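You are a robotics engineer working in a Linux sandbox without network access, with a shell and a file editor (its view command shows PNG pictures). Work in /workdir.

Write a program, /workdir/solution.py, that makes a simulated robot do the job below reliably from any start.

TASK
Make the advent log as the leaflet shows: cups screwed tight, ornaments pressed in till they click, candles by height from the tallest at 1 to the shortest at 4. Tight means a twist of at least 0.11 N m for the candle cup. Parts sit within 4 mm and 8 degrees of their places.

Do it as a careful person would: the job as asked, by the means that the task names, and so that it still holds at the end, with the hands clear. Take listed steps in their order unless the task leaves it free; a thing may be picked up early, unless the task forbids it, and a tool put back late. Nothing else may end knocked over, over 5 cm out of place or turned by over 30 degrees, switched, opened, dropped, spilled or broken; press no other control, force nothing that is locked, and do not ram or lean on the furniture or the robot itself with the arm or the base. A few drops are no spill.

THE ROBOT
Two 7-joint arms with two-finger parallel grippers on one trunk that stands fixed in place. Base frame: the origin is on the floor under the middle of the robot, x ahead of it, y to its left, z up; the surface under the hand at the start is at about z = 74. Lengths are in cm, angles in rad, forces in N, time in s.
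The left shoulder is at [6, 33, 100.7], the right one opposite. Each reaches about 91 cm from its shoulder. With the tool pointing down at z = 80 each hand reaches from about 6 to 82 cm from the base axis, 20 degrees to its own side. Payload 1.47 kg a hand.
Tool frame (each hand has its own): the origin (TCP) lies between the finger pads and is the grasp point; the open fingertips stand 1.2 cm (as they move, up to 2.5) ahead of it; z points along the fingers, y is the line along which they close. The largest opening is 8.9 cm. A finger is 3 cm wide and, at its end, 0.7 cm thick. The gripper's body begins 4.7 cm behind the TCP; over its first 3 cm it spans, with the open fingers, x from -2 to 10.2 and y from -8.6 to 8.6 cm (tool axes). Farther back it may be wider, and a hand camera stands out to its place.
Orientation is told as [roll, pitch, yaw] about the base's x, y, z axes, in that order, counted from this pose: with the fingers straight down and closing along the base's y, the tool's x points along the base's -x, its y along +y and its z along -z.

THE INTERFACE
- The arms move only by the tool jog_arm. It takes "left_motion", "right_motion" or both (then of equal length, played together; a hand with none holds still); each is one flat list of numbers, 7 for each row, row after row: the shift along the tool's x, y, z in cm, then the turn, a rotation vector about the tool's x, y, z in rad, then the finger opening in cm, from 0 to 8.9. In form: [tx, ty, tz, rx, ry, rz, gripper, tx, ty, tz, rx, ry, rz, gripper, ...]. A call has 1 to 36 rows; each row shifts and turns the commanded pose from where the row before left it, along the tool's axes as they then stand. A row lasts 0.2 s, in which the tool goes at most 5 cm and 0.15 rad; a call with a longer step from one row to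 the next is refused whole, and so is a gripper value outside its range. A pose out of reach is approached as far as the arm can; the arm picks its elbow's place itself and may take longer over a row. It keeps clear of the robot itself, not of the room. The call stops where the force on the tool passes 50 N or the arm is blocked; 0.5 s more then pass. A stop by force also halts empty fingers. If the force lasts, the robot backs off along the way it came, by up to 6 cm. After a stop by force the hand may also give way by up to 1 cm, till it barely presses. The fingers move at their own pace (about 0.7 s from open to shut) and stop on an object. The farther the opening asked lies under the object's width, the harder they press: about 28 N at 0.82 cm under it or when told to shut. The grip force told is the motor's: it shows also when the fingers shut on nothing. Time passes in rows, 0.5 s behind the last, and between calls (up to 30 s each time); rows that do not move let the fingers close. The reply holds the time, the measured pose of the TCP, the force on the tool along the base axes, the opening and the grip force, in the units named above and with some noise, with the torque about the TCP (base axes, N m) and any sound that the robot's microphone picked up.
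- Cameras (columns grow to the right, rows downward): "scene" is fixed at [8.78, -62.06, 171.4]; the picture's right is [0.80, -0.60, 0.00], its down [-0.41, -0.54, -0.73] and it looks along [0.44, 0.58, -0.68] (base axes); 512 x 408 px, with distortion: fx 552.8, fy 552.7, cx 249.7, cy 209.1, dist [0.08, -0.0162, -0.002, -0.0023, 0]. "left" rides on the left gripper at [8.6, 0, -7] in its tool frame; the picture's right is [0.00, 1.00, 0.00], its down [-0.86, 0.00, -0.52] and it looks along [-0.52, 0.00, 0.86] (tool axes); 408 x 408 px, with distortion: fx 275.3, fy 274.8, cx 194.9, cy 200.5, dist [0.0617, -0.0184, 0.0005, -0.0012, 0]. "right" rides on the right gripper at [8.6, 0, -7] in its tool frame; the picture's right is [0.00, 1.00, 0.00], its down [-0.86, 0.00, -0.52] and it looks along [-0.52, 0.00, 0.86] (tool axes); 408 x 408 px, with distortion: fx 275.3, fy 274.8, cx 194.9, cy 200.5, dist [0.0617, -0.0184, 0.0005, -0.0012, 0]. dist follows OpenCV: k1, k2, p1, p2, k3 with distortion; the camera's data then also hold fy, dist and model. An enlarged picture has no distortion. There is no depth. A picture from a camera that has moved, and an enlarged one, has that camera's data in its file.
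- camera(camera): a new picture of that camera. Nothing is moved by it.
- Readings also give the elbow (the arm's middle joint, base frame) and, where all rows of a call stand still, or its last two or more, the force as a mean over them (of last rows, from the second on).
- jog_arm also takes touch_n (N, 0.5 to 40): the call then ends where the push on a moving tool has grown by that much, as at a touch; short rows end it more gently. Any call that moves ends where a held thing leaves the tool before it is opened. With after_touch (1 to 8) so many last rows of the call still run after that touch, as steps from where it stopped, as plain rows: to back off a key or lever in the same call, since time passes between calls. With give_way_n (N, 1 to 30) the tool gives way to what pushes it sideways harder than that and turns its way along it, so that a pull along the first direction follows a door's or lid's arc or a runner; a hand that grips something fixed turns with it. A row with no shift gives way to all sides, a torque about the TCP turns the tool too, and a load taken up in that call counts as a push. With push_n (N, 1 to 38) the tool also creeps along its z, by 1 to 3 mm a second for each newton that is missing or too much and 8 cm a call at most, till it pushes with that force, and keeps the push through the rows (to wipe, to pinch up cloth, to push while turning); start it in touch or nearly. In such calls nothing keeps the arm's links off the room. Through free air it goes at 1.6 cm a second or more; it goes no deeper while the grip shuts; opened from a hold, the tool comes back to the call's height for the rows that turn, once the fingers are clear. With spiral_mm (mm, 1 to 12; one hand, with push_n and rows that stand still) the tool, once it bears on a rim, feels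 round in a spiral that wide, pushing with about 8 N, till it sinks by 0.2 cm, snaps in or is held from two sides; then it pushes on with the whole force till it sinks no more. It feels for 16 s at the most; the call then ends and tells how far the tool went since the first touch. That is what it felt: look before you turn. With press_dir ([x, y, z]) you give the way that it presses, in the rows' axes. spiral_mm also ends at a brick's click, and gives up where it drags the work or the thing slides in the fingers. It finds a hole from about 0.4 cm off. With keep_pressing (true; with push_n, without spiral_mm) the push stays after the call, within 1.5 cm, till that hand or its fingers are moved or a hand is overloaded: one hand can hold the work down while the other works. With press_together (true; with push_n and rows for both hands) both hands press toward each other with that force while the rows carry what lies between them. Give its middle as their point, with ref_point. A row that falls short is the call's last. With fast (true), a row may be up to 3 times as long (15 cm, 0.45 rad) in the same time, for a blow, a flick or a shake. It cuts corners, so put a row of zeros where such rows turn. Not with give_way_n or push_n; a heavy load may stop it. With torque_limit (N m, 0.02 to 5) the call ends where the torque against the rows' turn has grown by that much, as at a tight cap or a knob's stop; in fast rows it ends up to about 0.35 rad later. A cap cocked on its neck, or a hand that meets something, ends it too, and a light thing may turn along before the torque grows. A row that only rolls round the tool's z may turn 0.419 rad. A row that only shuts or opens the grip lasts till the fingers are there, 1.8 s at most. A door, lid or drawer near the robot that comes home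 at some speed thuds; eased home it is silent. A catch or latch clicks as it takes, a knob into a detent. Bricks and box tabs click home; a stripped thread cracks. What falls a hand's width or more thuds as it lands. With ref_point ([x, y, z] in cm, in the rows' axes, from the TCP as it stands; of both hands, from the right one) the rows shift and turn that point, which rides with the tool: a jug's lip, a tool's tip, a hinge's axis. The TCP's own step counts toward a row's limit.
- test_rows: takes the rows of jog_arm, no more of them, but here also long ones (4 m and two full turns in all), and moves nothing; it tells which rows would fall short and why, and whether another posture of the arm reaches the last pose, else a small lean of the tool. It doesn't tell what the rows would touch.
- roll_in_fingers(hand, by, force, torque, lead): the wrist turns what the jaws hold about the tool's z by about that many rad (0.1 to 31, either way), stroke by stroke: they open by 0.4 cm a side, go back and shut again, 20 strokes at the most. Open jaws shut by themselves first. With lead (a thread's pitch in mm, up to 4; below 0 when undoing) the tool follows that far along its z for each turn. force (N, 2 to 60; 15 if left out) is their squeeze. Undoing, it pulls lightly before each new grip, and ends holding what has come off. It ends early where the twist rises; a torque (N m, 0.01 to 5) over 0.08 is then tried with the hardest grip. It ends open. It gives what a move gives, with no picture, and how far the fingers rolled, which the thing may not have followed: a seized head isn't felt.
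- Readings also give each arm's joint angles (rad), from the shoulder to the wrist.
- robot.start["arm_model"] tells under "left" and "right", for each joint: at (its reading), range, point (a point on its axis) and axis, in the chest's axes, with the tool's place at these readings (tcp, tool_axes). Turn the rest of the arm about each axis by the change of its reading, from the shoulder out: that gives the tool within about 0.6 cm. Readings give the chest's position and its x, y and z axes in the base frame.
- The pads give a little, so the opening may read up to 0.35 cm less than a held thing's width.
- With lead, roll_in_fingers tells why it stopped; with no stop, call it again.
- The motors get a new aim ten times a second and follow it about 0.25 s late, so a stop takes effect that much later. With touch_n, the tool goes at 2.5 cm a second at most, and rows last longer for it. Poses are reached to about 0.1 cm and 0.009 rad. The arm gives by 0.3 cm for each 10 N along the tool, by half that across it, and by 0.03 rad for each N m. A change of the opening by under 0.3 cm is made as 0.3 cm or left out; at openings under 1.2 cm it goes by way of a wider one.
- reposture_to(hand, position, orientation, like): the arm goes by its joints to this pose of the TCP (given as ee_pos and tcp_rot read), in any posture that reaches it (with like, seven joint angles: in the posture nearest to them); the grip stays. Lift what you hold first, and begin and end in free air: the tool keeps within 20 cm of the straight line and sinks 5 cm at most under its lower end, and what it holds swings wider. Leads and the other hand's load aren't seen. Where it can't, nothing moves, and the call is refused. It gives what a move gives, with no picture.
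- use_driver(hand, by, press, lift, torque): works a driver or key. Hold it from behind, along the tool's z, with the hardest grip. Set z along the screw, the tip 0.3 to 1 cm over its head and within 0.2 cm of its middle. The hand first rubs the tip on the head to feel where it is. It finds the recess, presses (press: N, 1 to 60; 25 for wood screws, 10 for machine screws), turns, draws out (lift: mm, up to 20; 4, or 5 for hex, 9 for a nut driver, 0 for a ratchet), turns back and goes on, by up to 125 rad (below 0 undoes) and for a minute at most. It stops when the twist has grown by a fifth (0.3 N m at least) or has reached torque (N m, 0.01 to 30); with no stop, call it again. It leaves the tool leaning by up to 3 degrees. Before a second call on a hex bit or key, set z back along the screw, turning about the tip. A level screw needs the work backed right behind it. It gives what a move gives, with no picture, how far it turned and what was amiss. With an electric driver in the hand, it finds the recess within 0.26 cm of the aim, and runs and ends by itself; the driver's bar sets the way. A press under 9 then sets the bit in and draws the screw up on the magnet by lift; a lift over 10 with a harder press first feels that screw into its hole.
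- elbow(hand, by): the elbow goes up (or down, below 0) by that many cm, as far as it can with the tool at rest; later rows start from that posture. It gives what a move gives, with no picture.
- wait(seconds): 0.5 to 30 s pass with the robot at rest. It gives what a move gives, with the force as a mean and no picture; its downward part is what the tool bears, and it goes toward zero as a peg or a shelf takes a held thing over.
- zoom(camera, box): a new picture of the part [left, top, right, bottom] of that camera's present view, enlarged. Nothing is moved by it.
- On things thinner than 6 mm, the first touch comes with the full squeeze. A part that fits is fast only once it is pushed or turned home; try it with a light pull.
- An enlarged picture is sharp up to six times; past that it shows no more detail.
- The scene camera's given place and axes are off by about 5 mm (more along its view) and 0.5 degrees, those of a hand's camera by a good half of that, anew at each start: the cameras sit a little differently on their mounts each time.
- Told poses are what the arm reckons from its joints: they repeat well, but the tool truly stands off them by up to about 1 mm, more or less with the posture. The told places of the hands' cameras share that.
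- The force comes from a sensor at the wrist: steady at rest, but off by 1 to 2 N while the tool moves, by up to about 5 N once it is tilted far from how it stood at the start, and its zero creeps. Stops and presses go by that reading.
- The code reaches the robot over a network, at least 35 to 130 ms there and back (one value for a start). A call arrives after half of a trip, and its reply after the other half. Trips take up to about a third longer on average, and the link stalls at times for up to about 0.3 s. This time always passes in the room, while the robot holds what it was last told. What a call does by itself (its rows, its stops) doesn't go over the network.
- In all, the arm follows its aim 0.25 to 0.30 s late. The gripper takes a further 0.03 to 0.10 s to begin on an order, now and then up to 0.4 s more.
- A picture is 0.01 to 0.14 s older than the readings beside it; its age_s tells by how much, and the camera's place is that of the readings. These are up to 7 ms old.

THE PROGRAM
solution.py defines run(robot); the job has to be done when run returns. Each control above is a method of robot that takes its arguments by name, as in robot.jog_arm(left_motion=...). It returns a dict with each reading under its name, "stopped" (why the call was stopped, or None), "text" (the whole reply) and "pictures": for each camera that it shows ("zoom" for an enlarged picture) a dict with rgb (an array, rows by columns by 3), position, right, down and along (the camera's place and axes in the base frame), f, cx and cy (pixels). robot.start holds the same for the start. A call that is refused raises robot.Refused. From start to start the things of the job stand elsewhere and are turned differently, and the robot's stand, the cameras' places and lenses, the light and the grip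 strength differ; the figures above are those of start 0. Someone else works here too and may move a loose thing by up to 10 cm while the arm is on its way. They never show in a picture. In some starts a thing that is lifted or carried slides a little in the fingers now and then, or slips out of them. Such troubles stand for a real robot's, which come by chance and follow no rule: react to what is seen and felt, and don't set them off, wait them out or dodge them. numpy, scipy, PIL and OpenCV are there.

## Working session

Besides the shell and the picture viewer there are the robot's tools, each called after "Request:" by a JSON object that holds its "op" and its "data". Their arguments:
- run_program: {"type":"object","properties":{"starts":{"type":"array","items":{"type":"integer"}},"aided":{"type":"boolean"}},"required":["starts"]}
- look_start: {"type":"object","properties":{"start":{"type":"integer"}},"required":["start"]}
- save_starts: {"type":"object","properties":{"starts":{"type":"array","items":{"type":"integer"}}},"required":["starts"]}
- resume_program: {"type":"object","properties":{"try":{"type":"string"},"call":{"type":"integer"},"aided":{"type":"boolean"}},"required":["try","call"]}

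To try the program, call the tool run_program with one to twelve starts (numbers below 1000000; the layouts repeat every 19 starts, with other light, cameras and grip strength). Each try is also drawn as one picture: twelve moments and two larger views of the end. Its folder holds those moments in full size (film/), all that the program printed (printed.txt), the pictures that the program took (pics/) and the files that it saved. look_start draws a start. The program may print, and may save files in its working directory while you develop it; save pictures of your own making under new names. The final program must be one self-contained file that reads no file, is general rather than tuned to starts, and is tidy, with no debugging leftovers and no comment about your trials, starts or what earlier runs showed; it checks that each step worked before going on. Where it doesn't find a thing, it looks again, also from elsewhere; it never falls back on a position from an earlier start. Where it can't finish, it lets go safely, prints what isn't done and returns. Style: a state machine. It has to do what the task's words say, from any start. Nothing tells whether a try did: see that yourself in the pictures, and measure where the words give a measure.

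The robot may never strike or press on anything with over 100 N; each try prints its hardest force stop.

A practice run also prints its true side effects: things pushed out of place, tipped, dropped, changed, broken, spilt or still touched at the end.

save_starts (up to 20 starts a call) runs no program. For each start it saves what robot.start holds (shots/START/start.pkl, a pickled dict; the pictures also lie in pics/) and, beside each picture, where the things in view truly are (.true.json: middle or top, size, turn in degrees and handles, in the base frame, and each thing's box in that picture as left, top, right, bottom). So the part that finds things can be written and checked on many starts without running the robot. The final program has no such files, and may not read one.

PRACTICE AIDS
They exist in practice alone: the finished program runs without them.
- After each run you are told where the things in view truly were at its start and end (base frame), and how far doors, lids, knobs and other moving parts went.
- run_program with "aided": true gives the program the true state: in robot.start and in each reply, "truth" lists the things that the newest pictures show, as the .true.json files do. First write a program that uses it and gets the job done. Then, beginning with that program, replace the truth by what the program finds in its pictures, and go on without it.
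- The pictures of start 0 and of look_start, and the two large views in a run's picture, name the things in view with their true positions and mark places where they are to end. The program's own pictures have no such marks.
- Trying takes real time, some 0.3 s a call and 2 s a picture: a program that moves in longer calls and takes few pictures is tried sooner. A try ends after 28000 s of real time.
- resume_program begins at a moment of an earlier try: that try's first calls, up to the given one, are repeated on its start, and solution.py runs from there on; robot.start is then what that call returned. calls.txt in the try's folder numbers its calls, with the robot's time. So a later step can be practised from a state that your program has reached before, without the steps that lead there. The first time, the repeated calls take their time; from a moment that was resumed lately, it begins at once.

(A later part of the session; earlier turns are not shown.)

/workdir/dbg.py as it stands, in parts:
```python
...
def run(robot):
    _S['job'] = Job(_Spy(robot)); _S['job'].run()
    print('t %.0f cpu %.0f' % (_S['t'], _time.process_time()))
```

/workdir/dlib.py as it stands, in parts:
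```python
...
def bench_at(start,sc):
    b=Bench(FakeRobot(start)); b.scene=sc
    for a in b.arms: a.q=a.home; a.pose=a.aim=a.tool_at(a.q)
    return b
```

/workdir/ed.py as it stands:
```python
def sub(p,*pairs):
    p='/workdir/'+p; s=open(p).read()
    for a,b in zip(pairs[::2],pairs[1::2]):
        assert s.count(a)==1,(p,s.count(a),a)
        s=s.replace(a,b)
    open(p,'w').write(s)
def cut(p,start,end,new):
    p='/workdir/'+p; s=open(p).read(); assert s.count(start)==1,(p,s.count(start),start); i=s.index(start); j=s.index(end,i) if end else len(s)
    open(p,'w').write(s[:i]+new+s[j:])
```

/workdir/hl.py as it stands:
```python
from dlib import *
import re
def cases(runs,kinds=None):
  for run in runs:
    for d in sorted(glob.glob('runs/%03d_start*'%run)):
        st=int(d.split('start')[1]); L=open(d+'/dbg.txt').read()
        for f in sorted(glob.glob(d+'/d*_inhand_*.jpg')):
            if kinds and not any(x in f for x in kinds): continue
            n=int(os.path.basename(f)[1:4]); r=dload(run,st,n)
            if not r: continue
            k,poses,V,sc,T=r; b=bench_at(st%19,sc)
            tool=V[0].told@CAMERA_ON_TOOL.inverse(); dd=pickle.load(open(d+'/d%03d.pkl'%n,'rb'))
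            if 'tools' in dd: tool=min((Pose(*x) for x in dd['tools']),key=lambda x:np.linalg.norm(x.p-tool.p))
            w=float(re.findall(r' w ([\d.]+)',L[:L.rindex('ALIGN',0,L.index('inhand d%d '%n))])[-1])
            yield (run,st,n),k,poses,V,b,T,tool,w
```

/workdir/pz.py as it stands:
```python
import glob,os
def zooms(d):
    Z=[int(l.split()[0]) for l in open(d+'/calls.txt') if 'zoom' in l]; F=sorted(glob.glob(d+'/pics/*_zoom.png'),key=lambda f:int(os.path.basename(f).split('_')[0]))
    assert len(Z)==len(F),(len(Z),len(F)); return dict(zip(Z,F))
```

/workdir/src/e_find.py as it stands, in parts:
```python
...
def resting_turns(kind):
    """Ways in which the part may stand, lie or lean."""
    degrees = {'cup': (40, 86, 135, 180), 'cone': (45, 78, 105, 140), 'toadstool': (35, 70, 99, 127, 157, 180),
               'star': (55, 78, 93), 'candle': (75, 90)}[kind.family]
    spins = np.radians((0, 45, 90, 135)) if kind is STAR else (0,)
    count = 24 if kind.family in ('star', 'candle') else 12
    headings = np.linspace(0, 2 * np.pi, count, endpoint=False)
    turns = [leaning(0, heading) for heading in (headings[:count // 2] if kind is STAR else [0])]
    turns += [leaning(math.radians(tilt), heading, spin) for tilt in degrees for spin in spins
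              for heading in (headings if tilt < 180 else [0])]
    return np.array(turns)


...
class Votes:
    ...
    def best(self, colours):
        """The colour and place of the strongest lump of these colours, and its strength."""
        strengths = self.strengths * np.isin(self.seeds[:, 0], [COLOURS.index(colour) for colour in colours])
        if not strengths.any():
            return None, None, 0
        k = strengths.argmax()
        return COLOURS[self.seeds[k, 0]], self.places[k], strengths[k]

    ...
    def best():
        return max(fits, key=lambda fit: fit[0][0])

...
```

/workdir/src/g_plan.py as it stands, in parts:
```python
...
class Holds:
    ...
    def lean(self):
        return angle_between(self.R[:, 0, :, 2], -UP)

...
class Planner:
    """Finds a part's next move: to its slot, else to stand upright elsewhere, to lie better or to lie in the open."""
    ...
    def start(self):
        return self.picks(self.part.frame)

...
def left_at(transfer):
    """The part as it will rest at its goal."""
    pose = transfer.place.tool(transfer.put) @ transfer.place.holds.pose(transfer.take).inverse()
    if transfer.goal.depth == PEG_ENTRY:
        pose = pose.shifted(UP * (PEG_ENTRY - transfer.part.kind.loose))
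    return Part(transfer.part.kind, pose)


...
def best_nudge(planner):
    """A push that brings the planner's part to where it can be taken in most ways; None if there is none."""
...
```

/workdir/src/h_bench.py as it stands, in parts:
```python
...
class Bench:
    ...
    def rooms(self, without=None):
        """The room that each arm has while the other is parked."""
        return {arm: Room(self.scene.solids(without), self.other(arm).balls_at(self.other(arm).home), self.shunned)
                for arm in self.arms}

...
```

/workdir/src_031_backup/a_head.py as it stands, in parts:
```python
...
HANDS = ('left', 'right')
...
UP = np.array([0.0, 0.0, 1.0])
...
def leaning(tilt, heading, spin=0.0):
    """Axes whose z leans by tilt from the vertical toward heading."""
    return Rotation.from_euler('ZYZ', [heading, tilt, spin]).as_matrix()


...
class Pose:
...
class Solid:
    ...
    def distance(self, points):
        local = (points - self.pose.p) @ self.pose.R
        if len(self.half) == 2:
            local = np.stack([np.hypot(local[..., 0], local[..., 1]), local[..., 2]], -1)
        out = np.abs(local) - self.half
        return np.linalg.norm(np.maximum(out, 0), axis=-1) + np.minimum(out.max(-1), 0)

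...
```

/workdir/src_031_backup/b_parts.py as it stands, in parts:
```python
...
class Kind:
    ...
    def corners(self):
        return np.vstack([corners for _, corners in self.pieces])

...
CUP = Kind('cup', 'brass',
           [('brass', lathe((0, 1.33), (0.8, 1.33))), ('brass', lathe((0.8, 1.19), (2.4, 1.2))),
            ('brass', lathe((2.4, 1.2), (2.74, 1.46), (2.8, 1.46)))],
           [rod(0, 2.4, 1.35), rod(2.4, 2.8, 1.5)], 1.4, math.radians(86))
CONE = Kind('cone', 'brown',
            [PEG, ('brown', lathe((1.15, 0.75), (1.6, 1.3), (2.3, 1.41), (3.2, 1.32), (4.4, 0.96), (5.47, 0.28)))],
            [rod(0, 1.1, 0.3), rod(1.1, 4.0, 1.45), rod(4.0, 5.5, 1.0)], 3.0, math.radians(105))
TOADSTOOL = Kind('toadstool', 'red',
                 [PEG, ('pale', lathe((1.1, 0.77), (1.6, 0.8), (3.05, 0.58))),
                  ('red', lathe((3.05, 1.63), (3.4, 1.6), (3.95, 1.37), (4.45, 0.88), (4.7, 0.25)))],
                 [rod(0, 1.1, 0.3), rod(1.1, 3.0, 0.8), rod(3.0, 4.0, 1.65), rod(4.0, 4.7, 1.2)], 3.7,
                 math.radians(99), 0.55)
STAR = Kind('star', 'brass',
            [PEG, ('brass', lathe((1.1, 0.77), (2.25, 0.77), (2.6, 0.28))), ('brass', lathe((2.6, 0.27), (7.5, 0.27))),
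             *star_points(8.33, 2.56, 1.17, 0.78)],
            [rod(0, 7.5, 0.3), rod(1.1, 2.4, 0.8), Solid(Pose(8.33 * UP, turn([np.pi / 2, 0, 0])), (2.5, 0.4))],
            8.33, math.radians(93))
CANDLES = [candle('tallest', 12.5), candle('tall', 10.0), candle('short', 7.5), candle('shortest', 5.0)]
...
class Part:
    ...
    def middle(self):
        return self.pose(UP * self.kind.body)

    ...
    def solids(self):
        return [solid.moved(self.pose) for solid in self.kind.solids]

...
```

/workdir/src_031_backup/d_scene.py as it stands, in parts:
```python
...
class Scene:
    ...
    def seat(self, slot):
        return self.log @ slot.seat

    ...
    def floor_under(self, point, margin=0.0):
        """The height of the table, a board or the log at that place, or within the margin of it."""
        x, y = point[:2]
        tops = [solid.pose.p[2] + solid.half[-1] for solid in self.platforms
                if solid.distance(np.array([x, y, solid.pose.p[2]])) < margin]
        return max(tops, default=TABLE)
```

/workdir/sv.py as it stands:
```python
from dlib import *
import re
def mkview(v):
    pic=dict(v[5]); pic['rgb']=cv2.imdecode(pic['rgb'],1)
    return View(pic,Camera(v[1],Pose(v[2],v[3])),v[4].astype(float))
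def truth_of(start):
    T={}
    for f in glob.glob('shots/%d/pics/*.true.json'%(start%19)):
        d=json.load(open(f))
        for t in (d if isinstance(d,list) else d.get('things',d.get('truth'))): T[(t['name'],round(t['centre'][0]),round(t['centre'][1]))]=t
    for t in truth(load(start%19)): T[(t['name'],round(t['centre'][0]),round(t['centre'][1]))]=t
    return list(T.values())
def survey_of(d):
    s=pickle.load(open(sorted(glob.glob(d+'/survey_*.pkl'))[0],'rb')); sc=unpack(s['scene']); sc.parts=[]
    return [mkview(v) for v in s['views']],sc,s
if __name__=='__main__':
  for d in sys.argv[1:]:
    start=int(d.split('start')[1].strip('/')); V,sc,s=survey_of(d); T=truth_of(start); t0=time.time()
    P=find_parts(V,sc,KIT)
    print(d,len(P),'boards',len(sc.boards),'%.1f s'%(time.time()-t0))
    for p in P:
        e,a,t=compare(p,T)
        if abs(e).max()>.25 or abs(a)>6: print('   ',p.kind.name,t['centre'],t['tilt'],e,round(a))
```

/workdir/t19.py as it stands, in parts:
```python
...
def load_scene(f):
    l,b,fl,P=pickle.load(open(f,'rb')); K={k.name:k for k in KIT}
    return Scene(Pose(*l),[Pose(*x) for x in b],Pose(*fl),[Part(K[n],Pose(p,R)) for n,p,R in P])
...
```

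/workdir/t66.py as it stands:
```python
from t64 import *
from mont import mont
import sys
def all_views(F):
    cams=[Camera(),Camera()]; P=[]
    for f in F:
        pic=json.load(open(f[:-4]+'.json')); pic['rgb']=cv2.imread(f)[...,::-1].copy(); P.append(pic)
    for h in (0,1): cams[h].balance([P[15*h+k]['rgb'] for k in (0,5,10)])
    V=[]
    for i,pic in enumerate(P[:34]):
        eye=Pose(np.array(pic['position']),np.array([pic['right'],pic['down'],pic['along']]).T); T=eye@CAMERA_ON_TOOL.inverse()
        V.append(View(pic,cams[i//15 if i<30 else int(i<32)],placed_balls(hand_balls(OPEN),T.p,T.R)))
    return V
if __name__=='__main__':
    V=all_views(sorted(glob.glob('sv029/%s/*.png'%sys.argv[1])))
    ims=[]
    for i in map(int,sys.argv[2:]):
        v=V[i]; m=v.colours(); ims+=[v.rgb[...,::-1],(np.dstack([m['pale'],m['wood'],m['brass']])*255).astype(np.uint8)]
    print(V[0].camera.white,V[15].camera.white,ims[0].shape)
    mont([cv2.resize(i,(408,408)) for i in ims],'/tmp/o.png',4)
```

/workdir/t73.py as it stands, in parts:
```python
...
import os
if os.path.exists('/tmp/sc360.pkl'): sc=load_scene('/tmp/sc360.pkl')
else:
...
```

View /tmp/o.png

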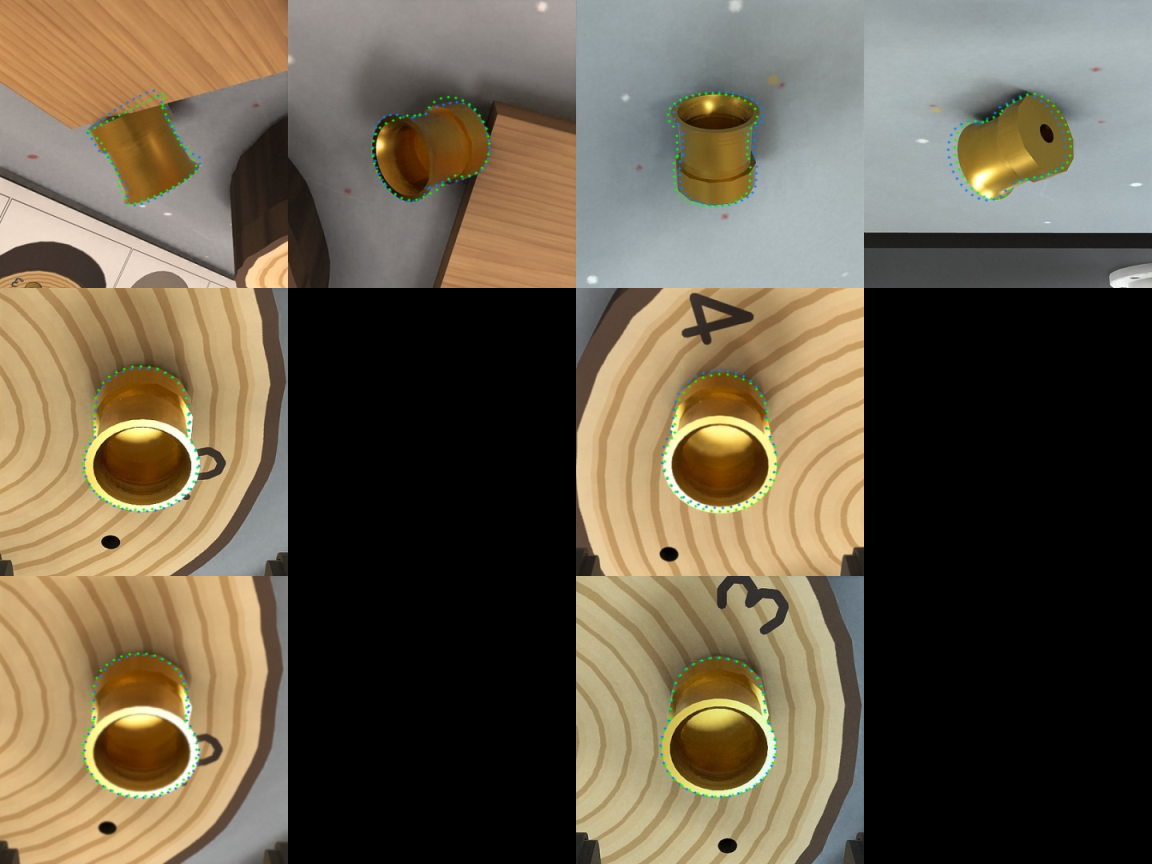

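```bash
cd /workdir && cat > t75.py <<'E'
from t72 import *
import os
sc=load_scene('/tmp/sc360.pkl'); b=bench_at(360%19,sc)
def chain(part):
    out=[]
    for _ in range(5):
        pl=Planner(sc,b.rooms(part),part); t0=time.time()
        for level in range(4):
            t=pl.best(level)
            if t: break
        if not t: out.append('NUDGE' if best_nudge(pl) else 'NONE'); break
        out.append('%d%s%d'%(level,t.pick.arm.hand[0],round(float(np.degrees(t.pick.holds.lean[t.take[0]])))))
        if level==0: break
        part.pose=left_at(t).pose
    return ' '.join(out)
cups=[p for p in sc.parts if p.kind is CUP]; cup=min(cups,key=lambda p:p.middle[2]); rest=[c for c in cups if c is not cup]
if sys.argv[1]=='studs':
  for i in range(4):
    for s in sc.slots: s.part=None
    for c,s in zip(rest,[s for j,s in enumerate(sc.slots[:4]) if j!=i]): c.pose=sc.seat(s); s.part=c
    cup.pose=Pose(sc.seat(sc.slots[i]).p+UP*2.8,leaning(np.pi,0)); print('stud',i,chain(cup),flush=True)
else:
  rng=np.random.default_rng(int(sys.argv[1])); allp=list(sc.parts)
  for kind,tilt,spin in ((CUP,180,0),(CUP,86,0),(CONE,105,0),(TOADSTOOL,99,0),(TOADSTOOL,175,0),(STAR,93,90),(CANDLES[0],90,0),(CANDLES[3],90,0)):
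    for s in sc.slots: s.part=None
    part=next(p for p in allp if p.kind is kind) if kind is not CUP else cup
    order=['cup','cone','toadstool','star','candle']; sc.parts=[Part(p.kind,p.pose) if p is not part else p for p in allp]
    for p in sc.parts:
        if order.index(p.kind.family)<order.index(kind.family) or (p.kind is CUP and p is not part):
            s=next(s for s in sc.slots[::-1] if s.kind is p.kind and not s.part); s.part=p; p.pose=sc.seat(s)
    keep=part.pose; n=0
    while n<5:
        R=leaning(np.radians(tilt),rng.uniform(0,6.28),np.radians(spin)); m=np.array([rng.uniform(45,72),rng.uniform(-30,30),0]); p=m-R[:,2]*kind.body; p[2]=sc.floor_under(m)-(kind.corners@R[2]).min()
        pose=Pose(p,R); c=pose(kind.corners)
        if min(s.distance(c).min() for s in sc.solids(part))<-0.02 or len({sc.floor_under(x) for x in c[::7]})>1: continue
        n+=1; part.pose=pose; print(kind.name,tilt,m[:2].round(),sc.floor_under(m),chain(part),flush=True)
    part.pose=keep
E
(timeout 570 python3 t75.py 1 > /tmp/a.txt 2>&1 &); python3 t75.py studs; timeout 200 python3 t72.py 360; cat t68.py; sleep 200; cat /tmp/a.txt
```

```text
stud 0 2l115 0l32
stud 1 2r115 0r32
stud 2 2r115 0r32
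stud 3 2l103 0l32
[(array([52.2,  4.9, 79.9]), 0), (array([ 66.3, -13. ,  75.4]), 0), (array([52.3, -4.5, 79.9]), 0), (array([61.7, -4.4, 79.9]), 0)]
397 0 [1.06  0.052 0.015]
418 0 [1.039 0.044 0.022]
418 0.3 [1.046 0.05  0.023]
422 0 [1.036 0.049 0.03 ]
422 0.3 [1.049 0.048 0.022]
509 0 [1.039 0.048 0.028]
509 0.3 [1.05  0.052 0.023]
603 0 [1.045 0.046 0.023]
603 0.3 [1.053 0.053 0.026]
# survey under extra gain: python3 t68.py GAIN(or 'top:260') dirs...
from sv import *
def regain(V,gain):
    for v in V: v.rgb=np.clip(v.rgb*np.float32(gain),0,255).astype(np.uint8)
gains=[float(g) for g in sys.argv[1].split(',')]
for d in sys.argv[2:]:
  for gain in gains:
    start=int(d.split('start')[1].strip('/')); V,sc,s=survey_of(d); W=[mkview(v) for v in s['wholes']]; T=truth_of(start); regain(V+W,gain)
    g=find_log(V[:24]); close=V[24:28]
    if not g: print(start,gain,'NO LOG'); continue
    log=max(g,key=lambda log:sum(len(sight_marks(v,log,1.2)) for v in close)); log,n=fit_log(V,log)
    b,l=find_furniture(W,log)
    m=close[0].blank(); close[0].paint(m,sc.log(lathe((0,8))))
    out='%d g%.2f G%d first %.1f log %.2f %.1f n %d boards %s leaflet %s'%(start,gain,np.median(close[0].rgb[m>0][:,1]),np.linalg.norm(g[0].p-sc.log.p),np.linalg.norm(log.p-sc.log.p),np.degrees(yaw_of(log)-yaw_of(sc.log)),n,[round(min(np.linalg.norm(x.p-y.p) for y in sc.boards),1) for x in b],l and ((l.p-sc.leaflet.p)[:2].round(1),round(np.degrees(yaw_of(l)-yaw_of(sc.leaflet)),1)))
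    P=find_parts(V,sc,KIT); bad=[]
    for p in P:
        e,a,t=compare(p,T)
        if abs(e).max()>.4 or abs(a)>10: bad.append((p.kind.name,np.linalg.norm(e).round(1),round(a)))
    print(out.replace('np.float64',''),'parts',len(P),str(bad).replace('np.float64',''),flush=True)
cup 180 [56.  3.] 78.5 2r145 0r32
cup 180 [65.  2.] 78.5 2r115 0r22
cup 180 [ 66. -12.] 74.0 2r145 0r32
cup 180 [58. 29.] 75.6 2l145 0l32
cup 180 [65.  2.] 78.5 2r115 0r22
cup 86 [49. 28.] 74.0 NUDGE
cup 86 [62. 21.] 75.6 NUDGE
cup 86 [59. 15.] 75.6 0r32
cup 86 [67. 11.] 74.0 2l75 0l32
cup 86 [50. 18.] 74.0 2l83 1l63 0l7
cone 105 [47. 21.] 74.0 0l45
cone 105 [45.  9.] 74.0 0l45
cone 105 [ 68. -13.] 74.0 2r103 0r45
cone 105 [62. 18.] 75.6 2l115 0l63
cone 105 [49. -1.] 78.5 0r75
toadstool 99 [56.  5.] 78.5 0r75
toadstool 99 [69. 10.] 74.0 2l115 0l63
toadstool 99 [47. 20.] 74.0 0l55
toadstool 99 [62. -7.] 78.5 NUDGE
toadstool 99 [62. 19.] 75.6 0l69
toadstool 175 [ 52. -15.] 74.0 2r130 0r63
toadstool 175 [68. 14.] 74.0 3l160 2l160 0l63
toadstool 175 [57. -8.] 78.5 2r115 0r63
toadstool 175 [ 50. -13.] 74.0 2r160 0r63
toadstool 175 [66. 17.] 75.6 2l160 0l63
star 93 [ 59. -25.] 75.6 0r83
star 93 [ 66. -12.] 74.0 0r83
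star 93 [48. 14.] 74.0 0l92
star 93 [56. 26.] 75.6 0l83
star 93 [ 59. -29.] 75.6 0r83
tallest candle 90 [ 71. -13.] 74.0 0l63
tallest candle 90 [ 45. -12.] 74.0 0r45
tallest candle 90 [ 66. -28.] 75.6 0r55
tallest candle 90 [67. 10.] 74.0 0l92
tallest candle 90 [48. 14.] 74.0 0l45
shortest candle 90 [ 61. -28.] 75.6 0r83
shortest candle 90 [ 64. -21.] 75.6 0r83
shortest candle 90 [ 46. -25.] 74.0 0r92
shortest candle 90 [ 54. -29.] 75.6 0r83
shortest candle 90 [ 47. -24.] 74.0 0r83
```

```bash
cd /workdir && sed -n 90,140p dbg.py | cut -c1-220; cat build.sh; grep -n "robot.start" src/*.py; sed -n 340,346p runs/031_start360/calls.txt | cut -c1-150; sed -n 690,735p runs/031_start360/calls.txt | cut -c1-80; timeout 500 python3 t68.py 1 runs/026_start3{03,04,10,17,18} | cut -c1-220
```

```text
    r = _best_pose(kind, guesses, views, scene); _S['bp'] = (views, r); return r
def fit_held(kind, pose, views, tool):
    seen, new = _fit_held(kind, pose, views, tool)
    D('  inhand d%d' % _draw('inhand', views, kind, [pose, new]), kind.name, 'foot moved', new.p - pose.p, 'axis', np.degrees(new.axis[:2]), 'yaw %.1f' % np.degrees(yaw_of(new) - yaw_of(pose)), _err(kind, new), seen)
    return seen, new
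def fit_log(views, log, *a, **k):
    new, n = _fit_log(views, log, *a, **k)
    D('  log n', n, 'moved', new.p - log.p, '%.2f' % np.degrees(yaw_of(new) - yaw_of(log)))
    return new, n
_look = Bench.look_round
def _l(self, *a):
    w, q = _look(self, *a); _S['wholes'] = w; return w, q
Bench.look_round = _l
def find_parts(views, scene, wanted, known=()):
    _pk.dump(dict(scene=_pack(scene), views=[_pv(v) for v in views], wholes=[_pv(v) for v in _S['wholes']], wanted=[k.name for k in wanted]), open('survey_%04d.pkl' % _S['t'], 'wb'))
    return _find_parts(views, scene, wanted, known)
Bench.confirm, Bench.examine = _c, _e
def STOP(job, name, nxt): return job.troubles >= 9
def run(robot):
    _S['job'] = Job(_Spy(robot)); _S['job'].run()
    print('t %.0f cpu %.0f' % (_S['t'], _time.process_time()))
#!/bin/sh
cd /workdir; cat src/*.py > solution.py
[ "$1" = dev ] && cat dbg.py $2 >> solution.py
python3 -m py_compile solution.py && wc -l solution.py
src/f_arm.py:155:        super().__init__(robot.start, hand)
src/f_arm.py:157:        self.lens, self.clicks = robot.start['pictures'][hand], 0
src/f_arm.py:159:        self.read(robot.start, None)
340 650.6 s jog_arm
341 651.5 s jog_arm
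342 652.4 s jog_arm
343 653.9 s jog_arm
344 660.7 s reposture_to
345 662.9 s reposture_to
346 664.1 s jog_arm
690 1199.9 s reposture_to
691 1200.0 s zoom
692 1202.6 s reposture_to
693 1204.8 s reposture_to
694 1205.0 s zoom
695 1207.3 s reposture_to
696 1207.4 s zoom
697 1225.1 s reposture_to
698 1225.4 s zoom
699 1229.4 s reposture_to
700 1229.6 s zoom
701 1253.3 s reposture_to
702 1254.7 s jog_arm
703 1257.2 s reposture_to
704 1259.5 s jog_arm
705 1261.1 s jog_arm
706 1262.0 s jog_arm
707 1262.9 s jog_arm
708 1264.3 s jog_arm
709 1265.3 s reposture_to
710 1269.2 s reposture_to
711 1270.7 s jog_arm
712 1270.8 s zoom
713 1270.9 s zoom
714 1271.1 s zoom
715 1271.2 s zoom
716 1271.3 s zoom
717 1274.0 s reposture_to
718 1274.1 s zoom
719 1274.2 s zoom
720 1274.4 s zoom
721 1274.6 s zoom
722 1274.7 s zoom
723 1277.2 s reposture_to
724 1277.3 s zoom
725 1277.4 s zoom
726 1277.5 s zoom
727 1277.7 s zoom
728 1277.8 s zoom
729 1281.7 s reposture_to
730 1284.1 s reposture_to
731 1284.2 s zoom
732 1284.4 s zoom
733 1284.5 s zoom
734 1284.7 s zoom
735 1284.8 s zoom
303 g1.00 G190 first 0.0 log 0.00 0.0 n 65 boards [(0.0), (0.0)] leaflet (array([0., 0.]), (0.0)) parts 13 []
304 g1.00 G195 first 0.1 log 0.00 0.0 n 61 boards [(0.0), (0.0)] leaflet (array([0., 0.]), (0.0)) parts 13 []
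310 g1.00 G227 first 0.0 log 0.00 -0.0 n 60 boards [(0.0), (0.0)] leaflet (array([0., 0.]), (0.0)) parts 13 []
317 g1.00 G212 first 0.0 log 0.00 0.0 n 66 boards [(0.0), (0.0)] leaflet (array([0., 0.]), (0.0)) parts 13 []
318 g1.00 G193 first 0.0 log 0.00 0.0 n 64 boards [(0.0), (0.0)] leaflet (array([0., 0.]), (0.0)) parts 13 []
```

```bash
cd /workdir && grep -n "home" src/f_arm.py; sed -n 150,200p src/f_arm.py; ./build.sh dev
```

```text
158:        self.home = self.posture_for((66, 22 * self.side, LOG_TOP), (52, 20, 35))

class Arm(Linkage):
    """One arm with its readings, its gripper and its camera. Its aim is the pose that it was last told."""

    def __init__(self, robot, hand):
        super().__init__(robot.start, hand)
        self.robot, self.hand, self.camera, self.opening = robot, hand, Camera(), OPEN
        self.lens, self.clicks = robot.start['pictures'][hand], 0
        self.home = self.posture_for((66, 22 * self.side, LOG_TOP), (52, 20, 35))
        self.read(robot.start, None)

    def read(self, reply, aim):
        self.pose = tool_pose(reply[self.hand + '_ee_pos'], reply[self.hand + '_tcp_rot'])
        self.q, self.force, self.torque = (np.array(reply[f'{self.hand}_{name}'])
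                                           for name in ('joint angles', 'wrist_force', 'ft_torque'))
        self.width, self.stopped = reply[self.hand + '_width'], reply.get('stopped') or ''
        sounds = ' '.join(line for line in reply.get('text', '').splitlines() if line.startswith('heard'))
        self.clicks += 'snap' in sounds or 'click' in sounds
        if 'passed its limit' in self.stopped or 'thud' in sounds or 'crack' in sounds:
            print('Warning:', self.stopped, sounds)
        short = aim and np.linalg.norm(aim.p - self.pose.p) > 0.6 + 0.12 * np.linalg.norm(self.force)
        arrived = not (short or self.stopped)
        self.aim = aim if aim and arrived else self.pose
        return arrived

    def balls_at(self, q):
        tool = self.tool_at(q)
        return np.vstack([placed_balls(hand_balls(self.width), tool.p, tool.R), self.arm_balls(q[None])[0]])

    @property
    def balls(self):
        return self.balls_at(self.q)

    @property
    def holding(self):
        return self.opening == 0 and self.width > 0.2

    @property
    def eye(self):
        return self.pose @ CAMERA_ON_TOOL @ self.camera.mount

    def follow(self, poses, **options):
        """Leads the tool through the poses, one in each row; False if the robot stopped before the last."""
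        for first in range(0, len(poses), 36):
            path = [self.aim, *poses[first:first + 36]]
            steps = [a.inverse() @ b for a, b in zip(path, path[1:])]
            rows = [round(float(x), 6) for step in steps for x in (*step.p, *rotvec_of(step.R), self.opening)]
            if not self.read(self.robot.jog_arm(**{self.hand + '_motion': rows}, **options), path[-1]):
                return False
        return True

2416 solution.py
```

Request:
{"op": "resume_program", "data": {"try": "031_start360", "call": 343, "aided": true}}

```text
start 360: the program crashed; ended at 654 s after 0 calls; force stops 0; side effects: none; picture: runs/032_start360/film.png
truly, at the start (base frame, cm): log slice middle [57.0, 0.3, 76.6], turned -89.0 degrees; tallest candle middle [68.4, 24.5, 80.6], turned 100.0 degrees; tall candle middle [69.5, 18.6, 79.4], turned 100.0 degrees; short candle middle [67.3, 30.5, 78.1], turned 100.0 degrees; shortest candle middle [62.0, 23.4, 76.9], turned 100.0 degrees; candle cup middle [54.2, 29.7, 77.0], turned -138.0 degrees; candle cup middle [56.7, 16.3, 77.0], turned 100.0 degrees; candle cup middle [62.9, -26.5, 77.0], turned 52.0 degrees; candle cup middle [68.6, -39.0, 75.4], turned 5.0 degrees; frosted cone middle [54.3, -20.0, 77.2], turned -90.0 degrees; frosted cone middle [72.4, -10.3, 75.4], turned 122.0 degrees; wooden toadstool middle [60.8, -20.0, 76.8], turned -90.0 degrees; wooden toadstool middle [74.0, -25.0, 76.3], turned 26.0 degrees; star pick middle [67.3, -26.0, 79.9], turned -90.0 degrees; pick board middle [60.8, -26.0, 74.8], turned -90.0 degrees; candle board middle [62.0, 23.4, 74.8], turned -80.0 degrees
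truly, at the end (base frame, cm): log slice middle [56.9, 0.2, 76.6], turned -90.0 degrees; tallest candle middle [68.4, 24.5, 80.6], turned 100.0 degrees; tall candle middle [69.5, 18.6, 79.4], turned 100.0 degrees; short candle middle [67.3, 30.5, 78.1], turned 100.0 degrees; shortest candle middle [62.0, 23.4, 76.9], turned 100.0 degrees; candle cup middle [52.2, 4.9, 79.9], turned -157.0 degrees; candle cup middle [61.7, -4.4, 79.9], turned 38.0 degrees; candle cup middle [66.3, -13.0, 75.4], turned -34.0 degrees; candle cup middle [52.3, -4.5, 79.9], turned 9.0 degrees; frosted cone middle [54.3, -20.0, 77.2], turned -90.0 degrees; frosted cone middle [72.4, -10.3, 75.4], turned 122.0 degrees; wooden toadstool middle [60.8, -20.0, 76.8], turned -90.0 degrees; wooden toadstool middle [74.0, -25.0, 76.3], turned 26.0 degrees; star pick middle [67.3, -26.0, 79.9], turned -90.0 degrees; pick board middle [60.8, -26.0, 74.8], turned -90.0 degrees; advent log leaflet middle [88.2, -0.8, 87.3], turned -90.0 degrees
Traceback (most recent call last):
  File "solution.py", line 2415, in run
    _S['job'] = Job(_Spy(robot)); _S['job'].run()
                ~~~^^^^^^^^^^^^^
  File "solution.py", line 1942, in __init__
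    self.bench = Bench(robot)
                 ~~~~~^^^^^^^
  File "solution.py", line 1771, in __init__
    self.arms, self.shunned = [Arm(robot, hand) for hand in HANDS], []
                               ~~~^^^^^^^^^^^^^
  File "solution.py", line 1158, in __init__
    self.lens, self.clicks = robot.start['pictures'][hand], 0
                             ~~~~~~~~~~~~~~~~~~~~~~~^^^^^^
KeyError: 'left'
```

```bash
cd /workdir && python3 - <<'E'
from ed import *
sub('dbg.py',"""def run(robot):
""","""def run(robot):
    P = robot.start['pictures']
    for h in HANDS: P.setdefault(h, P.get('left') or P.get('right'))
""")
E
./build.sh dev
```

```text
2418 solution.py
```

Request:
{"op": "resume_program", "data": {"try": "031_start360", "call": 343, "aided": true}}

```text
start 360: the program crashed; ended at 661 s after 1 calls; force stops 0; side effects: none; picture: runs/033_start360/film.png
truly, at the start (base frame, cm): log slice middle [57.0, 0.3, 76.6], turned -89.0 degrees; tallest candle middle [68.4, 24.5, 80.6], turned 100.0 degrees; tall candle middle [69.5, 18.6, 79.4], turned 100.0 degrees; short candle middle [67.3, 30.5, 78.1], turned 100.0 degrees; shortest candle middle [62.0, 23.4, 76.9], turned 100.0 degrees; candle cup middle [54.2, 29.7, 77.0], turned -138.0 degrees; candle cup middle [56.7, 16.3, 77.0], turned 100.0 degrees; candle cup middle [62.9, -26.5, 77.0], turned 52.0 degrees; candle cup middle [68.6, -39.0, 75.4], turned 5.0 degrees; frosted cone middle [54.3, -20.0, 77.2], turned -90.0 degrees; frosted cone middle [72.4, -10.3, 75.4], turned 122.0 degrees; wooden toadstool middle [60.8, -20.0, 76.8], turned -90.0 degrees; wooden toadstool middle [74.0, -25.0, 76.3], turned 26.0 degrees; star pick middle [67.3, -26.0, 79.9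], turned -90.0 degrees; pick board middle [60.8, -26.0, 74.8], turned -90.0 degrees; candle board middle [62.0, 23.4, 74.8], turned -80.0 degrees
truly, at the end (base frame, cm): log slice middle [56.9, 0.2, 76.6], turned -90.0 degrees; tallest candle middle [68.4, 24.5, 80.6], turned 100.0 degrees; tall candle middle [69.5, 18.6, 79.4], turned 100.0 degrees; short candle middle [67.3, 30.5, 78.1], turned 100.0 degrees; shortest candle middle [62.0, 23.4, 76.9], turned 100.0 degrees; candle cup middle [52.2, 4.9, 79.9], turned -157.0 degrees; candle cup middle [61.7, -4.4, 79.9], turned 38.0 degrees; candle cup middle [66.3, -13.0, 75.4], turned -34.0 degrees; candle cup middle [52.3, -4.5, 79.9], turned 9.0 degrees; frosted cone middle [54.3, -20.0, 77.2], turned -90.0 degrees; frosted cone middle [72.4, -10.3, 75.4], turned 122.0 degrees; wooden toadstool middle [60.8, -20.0, 76.8], turned -90.0 degrees; wooden toadstool middle [74.0, -25.0, 76.3], turned 26.0 degrees; star pick middle [67.3, -26.0, 79.9], turned -90.0 degrees; pick board middle [60.8, -26.0, 74.8], turned -90.0 degrees; candle board middle [62.0, 23.4, 74.8], turned -80.0 degrees
Traceback (most recent call last):
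  File "solution.py", line 2417, in run
    _S['job'] = Job(_Spy(robot)); _S['job'].run()
                                  ~~~~~~~~~~~~~^^
  File "solution.py", line 1960, in run
    state = state()
  File "solution.py", line 2362, in g
    try: nxt = f(self)
               ~^^^^^^
  File "solution.py", line 1972, in survey
    wholes, views = bench.look_round(*aims[0])
                    ~~~~~~~~~~~~~~~~^^^^^^^^^^
  File "solution.py", line 2407, in _l
    w, q = _look(self, *a); _S['wholes'] = w; return w, q
           ~~~~~^^^^^^^^^^
  File "solution.py", line 1847, in look_round
    half = arm.lens['rgb'].shape[0] // 2
           ~~~~~~~~^^^^^^^
TypeError: 'NoneType' object is not subscriptable
```

```bash
cd /workdir && python3 - <<'E'
from ed import *
sub('dbg.py',"""    for h in HANDS: P.setdefault(h, P.get('left') or P.get('right'))
""","""    for h in HANDS:
        if h not in P: P[h] = robot.camera(camera=h)['pictures'][h]
""")
E
./build.sh dev
```

```text
2419 solution.py
```

Request:
{"op": "resume_program", "data": {"try": "031_start360", "call": 343, "aided": true}}

```text
start 360: the program ran to its end; ended at 1634 s after 666 calls; force stops 0; side effects: none; picture: runs/034_start360/film.png
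truly, at the start (base frame, cm): log slice middle [57.0, 0.3, 76.6], turned -89.0 degrees; tallest candle middle [68.4, 24.5, 80.6], turned 100.0 degrees; tall candle middle [69.5, 18.6, 79.4], turned 100.0 degrees; short candle middle [67.3, 30.5, 78.1], turned 100.0 degrees; shortest candle middle [62.0, 23.4, 76.9], turned 100.0 degrees; candle cup middle [54.2, 29.7, 77.0], turned -138.0 degrees; candle cup middle [56.7, 16.3, 77.0], turned 100.0 degrees; candle cup middle [62.9, -26.5, 77.0], turned 52.0 degrees; candle cup middle [68.6, -39.0, 75.4], turned 5.0 degrees; frosted cone middle [54.3, -20.0, 77.2], turned -90.0 degrees; frosted cone middle [72.4, -10.3, 75.4], turned 122.0 degrees; wooden toadstool middle [60.8, -20.0, 76.8], turned -90.0 degrees; wooden toadstool middle [74.0, -25.0, 76.3], turned 26.0 degrees; star pick middle [67.3, -26.0, 79.9], turned -90.0 degrees; pick board middle [60.8, -26.0, 74.8], turned -90.0 degrees; candle board middle [62.0, 23.4, 74.8], turned -80.0 degrees
truly, at the end (base frame, cm): log slice middle [56.9, 0.2, 76.6], turned -90.0 degrees; tallest candle middle [61.6, 5.0, 86.0], turned 75.0 degrees; tall candle middle [61.6, -4.5, 84.7], turned 80.0 degrees; short candle middle [52.2, -4.5, 83.5], turned 62.0 degrees; shortest candle middle [52.2, 4.9, 82.2], turned 72.0 degrees; candle cup middle [52.2, 4.9, 79.9], turned -157.0 degrees; candle cup middle [61.6, -4.4, 79.9], turned 36.0 degrees; candle cup middle [61.6, 5.0, 79.9], turned 105.0 degrees; candle cup middle [52.2, -4.5, 79.9], turned 13.0 degrees; frosted cone middle [49.1, 0.2, 80.2], turned -72.0 degrees; frosted cone middle [64.7, 0.3, 80.2], turned -90.0 degrees; wooden toadstool middle [56.8, 8.0, 79.8], turned -66.0 degrees; wooden toadstool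 middle [57.0, -7.6, 79.8], turned -177.0 degrees; star pick middle [56.9, 0.2, 82.9], turned -90.0 degrees; pick board middle [60.8, -26.0, 74.8], turned -90.0 degrees; candle board middle [62.0, 23.4, 74.8], turned -80.0 degrees
The advent log is made.
t 1634 cpu 88
```

```bash
cd /workdir; grep -v '^      #' runs/034_start360/dbg.txt | grep -n -E "PLAN|!!|examine|confirm d.* cup|SCREW|NUDGE" | cut -c1-190 | head -50; awk '/SCREW/{n++} n==1' runs/034_start360/dbg.txt | head -30 | cut -c1-170
```

```text
18:SCREW t=698 cpu=17
19:  confirm d1 cup moved [-0.03 -0.04  0.  ] c [61.63 -4.46 79.9 ] err [-0.07 -0.06  0.  ] tilt 0.0 true 0 [9.03 9.15]
21:SCREW t=738 cpu=18
22:  confirm d2 cup moved [-0.07 -0.07  0.  ] c [52.21 -4.53 79.9 ] err [-0.09 -0.03  0.  ] tilt 0.0 true 0 [9.01 9.16]
24:SCREW t=769 cpu=18
25:  confirm d3 cup moved [-0.03 -0.08  0.  ] c [52.19  4.83 79.9 ] err [-0.01 -0.07  0.  ] tilt 0.0 true 0 [9.09 9.17]
27:  PLAN cup [ 66. -13.  75.] 0 right -> SLOT [61.6  5.  78.8] lean 0 w 2.9 hold [0.   0.   3.27] cost 0.5 = 0.5 0.0 0.0
29:  confirm d4 cup moved [-0.12  0.12  2.8 ] c [ 66.2 -12.9  75.4] err [-0.1  0.1  0. ] tilt 180.0 true 180 [8.23 8.69]
31:  examine d5 cup c [ 66.28 -12.95  75.4 ] err [-0.02  0.05  0.  ] tilt 178.9 true 180 [16.95 17.86]
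32:  PLAN cup [ 66. -13.  75.] 179 right -> lie [ 40.  -18.6  75.3] lean 145 w 2.65 hold [ 1.65  0.   -0.74] cost 11.7 = 8.2 0.9 2.4
34:  confirm d6 cup moved [ 0.01 -0.02  0.01] c [ 66.27 -12.94  75.41] err [-0.03  0.06  0.01] tilt 179.7 true 180 [7.05 7.89]
40:  examine d7 cup c [ 39.58 -19.93  75.36] err [-0.02  0.07 -0.04] tilt 85.1 true 86 [14.67 16.74]
41:  PLAN cup [ 40. -20.  75.] 85 right -> SLOT [61.6  5.  78.8] lean 32 w 2.9 hold [1.58 0.   3.91] cost 5.5 = 2.9 2.0 0.4
43:  confirm d8 cup moved [0.01 0.01 0.1 ] c [ 39.58 -19.93  75.39] err [-0.02  0.07 -0.01] tilt 87.9 true 86 [8.22 8.62]
51:  confirm d10 cup moved [-0.02  0.1  -0.  ] c [61.57  5.07 80.2 ] err [-0.03  0.07 -0.  ] tilt 0.0 true 0 [8.65 9.05]
53:SCREW t=876 cpu=27
54:  confirm d11 cup moved [ 0.   -0.14 -0.  ] c [61.57  4.93 80.2 ] err [-0.03 -0.07 -0.  ] tilt 0.0 true 0 [9.   9.14]
56:  examine d12 cone c [ 72.35 -10.23  75.4 ] err [-0.05  0.07 -0.  ] tilt 106.3 true 105 [15.91 17.14]
57:  PLAN cone [ 54. -20.  77.] 0 right -> SLOT [49.2  0.2 77.9] lean 0 w 2.88 hold [0.   0.   4.12] cost 1.2 = 1.1 0.1 0.0
72:  PLAN cone [ 72. -10.  75.] 106 right -> lie [ 38.1 -21.9  76.1] lean 103 w 2.88 hold [1.58 0.   2.14] cost 3.7 = 3.1 0.1 0.3
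80:  examine d18 cone c [ 39.99 -19.99  75.42] err [-0.01  0.11  0.02] tilt 105.6 true 105 [15.29 16.82]
81:  PLAN cone [ 40. -20.  75.] 106 right -> hole [56.9 -7.5 77.9] lean 75 w 2.88 hold [1.82 0.   3.3 ] cost 8.6 = 3.8 1.6 3.0
94:  PLAN cone [57. -7. 80.] 0 right -> SLOT [64.7  0.3 77.9] lean 0 w 2.88 hold [0.   0.   4.12] cost 1.1 = 1.1 0.0 0.0
109:  examine d26 toadstool c [ 73.97 -24.95  76.37] err [-0.03  0.05  0.07] tilt 179.4 true 180 [ 9.33 10.39]
110:  PLAN toadstool [ 61. -20.  78.] 0 right -> SLOT [56.8  8.  77.9] lean 0 w 3.28 hold [0.   0.   4.14] cost 0.6 = 0.6 0.0 0.0
125:  PLAN toadstool [ 74. -25.  75.] 179 right -> lie [ 40.  -17.7  76.1] lean 160 w 3.28 hold [1.32 0.   1.61] cost 10.1 = 4.5 3.5 2.0
133:  examine d32 toadstool c [ 40.07 -20.08  75.77] err [-0.03  0.02 -0.03] tilt 100.2 true 99 [11.35 12.39]
134:  PLAN toadstool [ 40. -21.  76.] 100 right -> SLOT [57.  -7.6 77.9] lean 63 w 3.28 hold [1.87 0.   3.81] cost 6.1 = 3.5 0.8 1.5
150:  PLAN star [ 67. -26.  83.] 0 right -> SLOT [56.9  0.2 77.9] lean 0 w 0.79 hold [0.   0.   9.78] cost 0.9 = 0.9 0.0 0.0
167:  PLAN shortest candle [62. 23. 77.] 0 left -> SLOT [52.2  4.9 79.7] lean 0 w 1.97 hold [0.  0.  4.5] cost 1.5 = 0.9 0.0 0.6
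179:  PLAN short candle [67. 30. 78.] 0 left -> SLOT [52.3 -4.4 79.7] lean 14 w 1.97 hold [0.36 0.   5.85] cost 1.4 = 1.2 0.1 0.1
191:  PLAN tall candle [69. 19. 79.] 0 left -> SLOT [61.6 -4.4 79.7] lean 14 w 1.97 hold [0.36 0.   8.35] cost 1.4 = 1.2 0.1 0.1
207:  PLAN tallest candle [68. 25. 81.] 0 left -> SLOT [61.6  5.  79.7] lean 14 w 1.97 hold [ 0.36  0.   10.85] cost 1.4 = 1.2 0.1 0.1
225:  confirm d58 cup moved [-0.03  0.01  0.  ] c [61.53  4.98 79.9 ] err [-0.07 -0.02  0.  ] tilt 0.0 true 0 [ 9.9  13.55]
226:  confirm d59 cup moved [-0.02  0.03  0.  ] c [61.59 -4.4  79.9 ] err [-0.01 -0.    0.  ] tilt 0.0 true 0 [10.6  13.84]
227:  confirm d60 cup moved [0.01 0.01 0.  ] c [52.21 -4.46 79.9 ] err [0.01 0.04 0.  ] tilt 0.0 true 0 [14.24 18.16]
228:  confirm d61 cup moved [-0.01 -0.04  0.  ] c [52.16  4.89 79.9 ] err [-0.04 -0.01  0.  ] tilt 0.0 true 0 [15.54 17.39]
SCREW t=698 cpu=17
      #49 714 rep r  [36.05, -32.93, 105.41] [  0. -24.  20.] F [0.0, 0.8, -0.9] Tz -0.05 w 0.0 ('q', array([-0.16, -0.96,  0.02,  2.65,  0.24,  1.1 ,  2.58]))  
      #50 715 jog l  [60.39, 5.05, 97.56] [   0.    3. -125.] F [-0.3, 0.2, 0.0] Tz -0.01 w 4.05   
      #51 718 rep l  [61.65, -4.48, 86.34] [  0.   0. -54.] F [-0.2, 0.2, 0.6] Tz -0.01 w 4.05 ('q', array([ 0.61,  0.81, -0.02,  1.15,  0.02,  1.18,  2.79]))  
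  confirm d1 cup moved [-0.03 -0.04  0.  ] c [61.63 -4.46 79.9 ] err [-0.07 -0.06  0.  ] tilt 0.0 true 0 [9.03 9.15]
      #53 720 jog l {'touch_n': 6} [61.63, -4.46, 82.42] [  0.   0. -54.] F [0.0, 0.3, 0.6] Tz -0.01 w 4.05   
      #54 721 jog l  [61.63, -4.46, 82.46] [  0.   0. -54.] F [-0.1, 0.5, 0.5] Tz -0.01 w 4.05   
      #55 722 jog l  [61.66, -4.44, 82.47] [  0.   0. -54.] F [0.8, 0.7, 0.6] Tz -0.01 w 2.93   
      #56 723 jog l {'torque_limit': 0.06} [61.66, -4.44, 82.46] [  0.   0. -54.] F [0.6, 1.3, 0.2] Tz -0.12 w 2.93  stopped in row 2 (left): TORQUE 
      #57 724 jog l {'torque_limit': 0.06} [61.66, -4.44, 82.46] [  0.   0. -55.] F [0.1, 0.7, 0.3] Tz -0.13 w 2.88  stopped in row 2 (left): TORQUE 
      #58 726 jog l  [61.66, -4.44, 82.46] [  0.   0. -55.] F [-0.1, 0.6, 0.2] Tz -0.13 w 2.88   
      #59 727 jog l  [61.66, -4.44, 82.46] [  0.   0. -55.] F [-0.2, 0.4, 0.0] Tz 0.0 w 3.96   
      #60 728 jog l  [61.66, -4.44, 82.46] [  0.   0. -53.] F [-0.4, 0.2, 0.3] Tz 0.0 w 3.96   
      #61 728 jog l  [61.65, -4.44, 82.36] [  0.   0. -53.] F [-0.2, 0.5, 0.5] Tz -0.01 w 3.96   
      #62 729 jog l  [61.65, -4.44, 82.36] [  0.   0. -53.] F [-0.4, 0.5, 0.7] Tz -0.01 w 2.88   
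      #63 733 jog l {'torque_limit': 0.18000000000000002} [61.66, -4.43, 82.34] [  0.   0. -69.] F [0.4, 1.8, 0.5] Tz -0.16 w 2.84  stopped in row 8 (left): TORQUE 
      #64 735 jog l  [61.66, -4.43, 82.34] [  0.   0. -69.] F [0.2, 0.8, 0.5] Tz -0.16 w 2.84   
      #65 736 jog l  [61.66, -4.43, 82.34] [  0.   0. -69.] F [-0.3, 0.3, 0.6] Tz -0.01 w 4.05   
      #66 737 jog l  [61.66, -4.43, 82.34] [  0.   0. -69.] F [-0.2, 0.2, 0.4] Tz -0.01 w 4.05   
      #67 738 jog l  [61.66, -4.42, 86.32] [  0.   0. -69.] F [-0.4, 0.4, 0.1] Tz -0.01 w 4.05   
CHOOSE t=738 cpu=18
```

View /workdir/runs/034_start360/film.png

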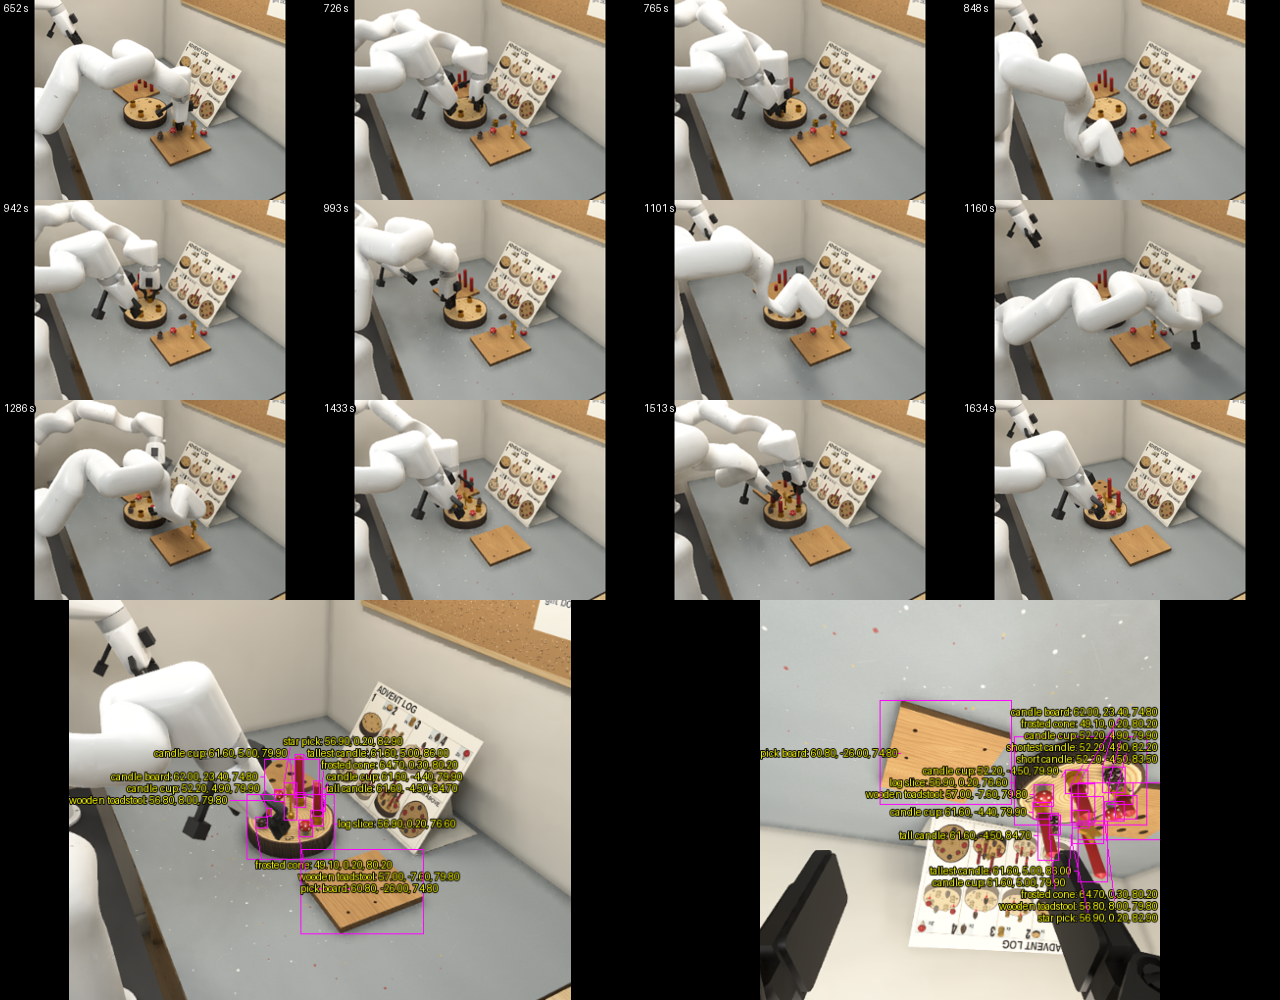

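```bash
cd /workdir && awk '{print $1,$4}' runs/031_start360/calls.txt | sed -n 445,475p | tr '\n' ' ' ; cat > /tmp/stop.py <<'E'
def STOP(job, name, nxt): return job.troubles >= 5 or all(s.done for s in job.scene.slots[:4])
E
./build.sh dev /tmp/stop.py
```

```text
445 jog_arm 446 jog_arm 447 jog_arm 448 jog_arm 449 jog_arm 450 jog_arm 451 jog_arm 452 jog_arm 453 jog_arm 454 jog_arm 455 jog_arm 456 reposture_to 457 reposture_to 458 jog_arm 459 zoom 460 zoom 461 zoom 462 zoom 463 zoom 464 reposture_to 465 zoom 466 zoom 467 zoom 468 zoom 469 zoom 470 reposture_to 471 zoom 472 zoom 473 zoom 474 zoom 475 zoom 2420 solution.py
```

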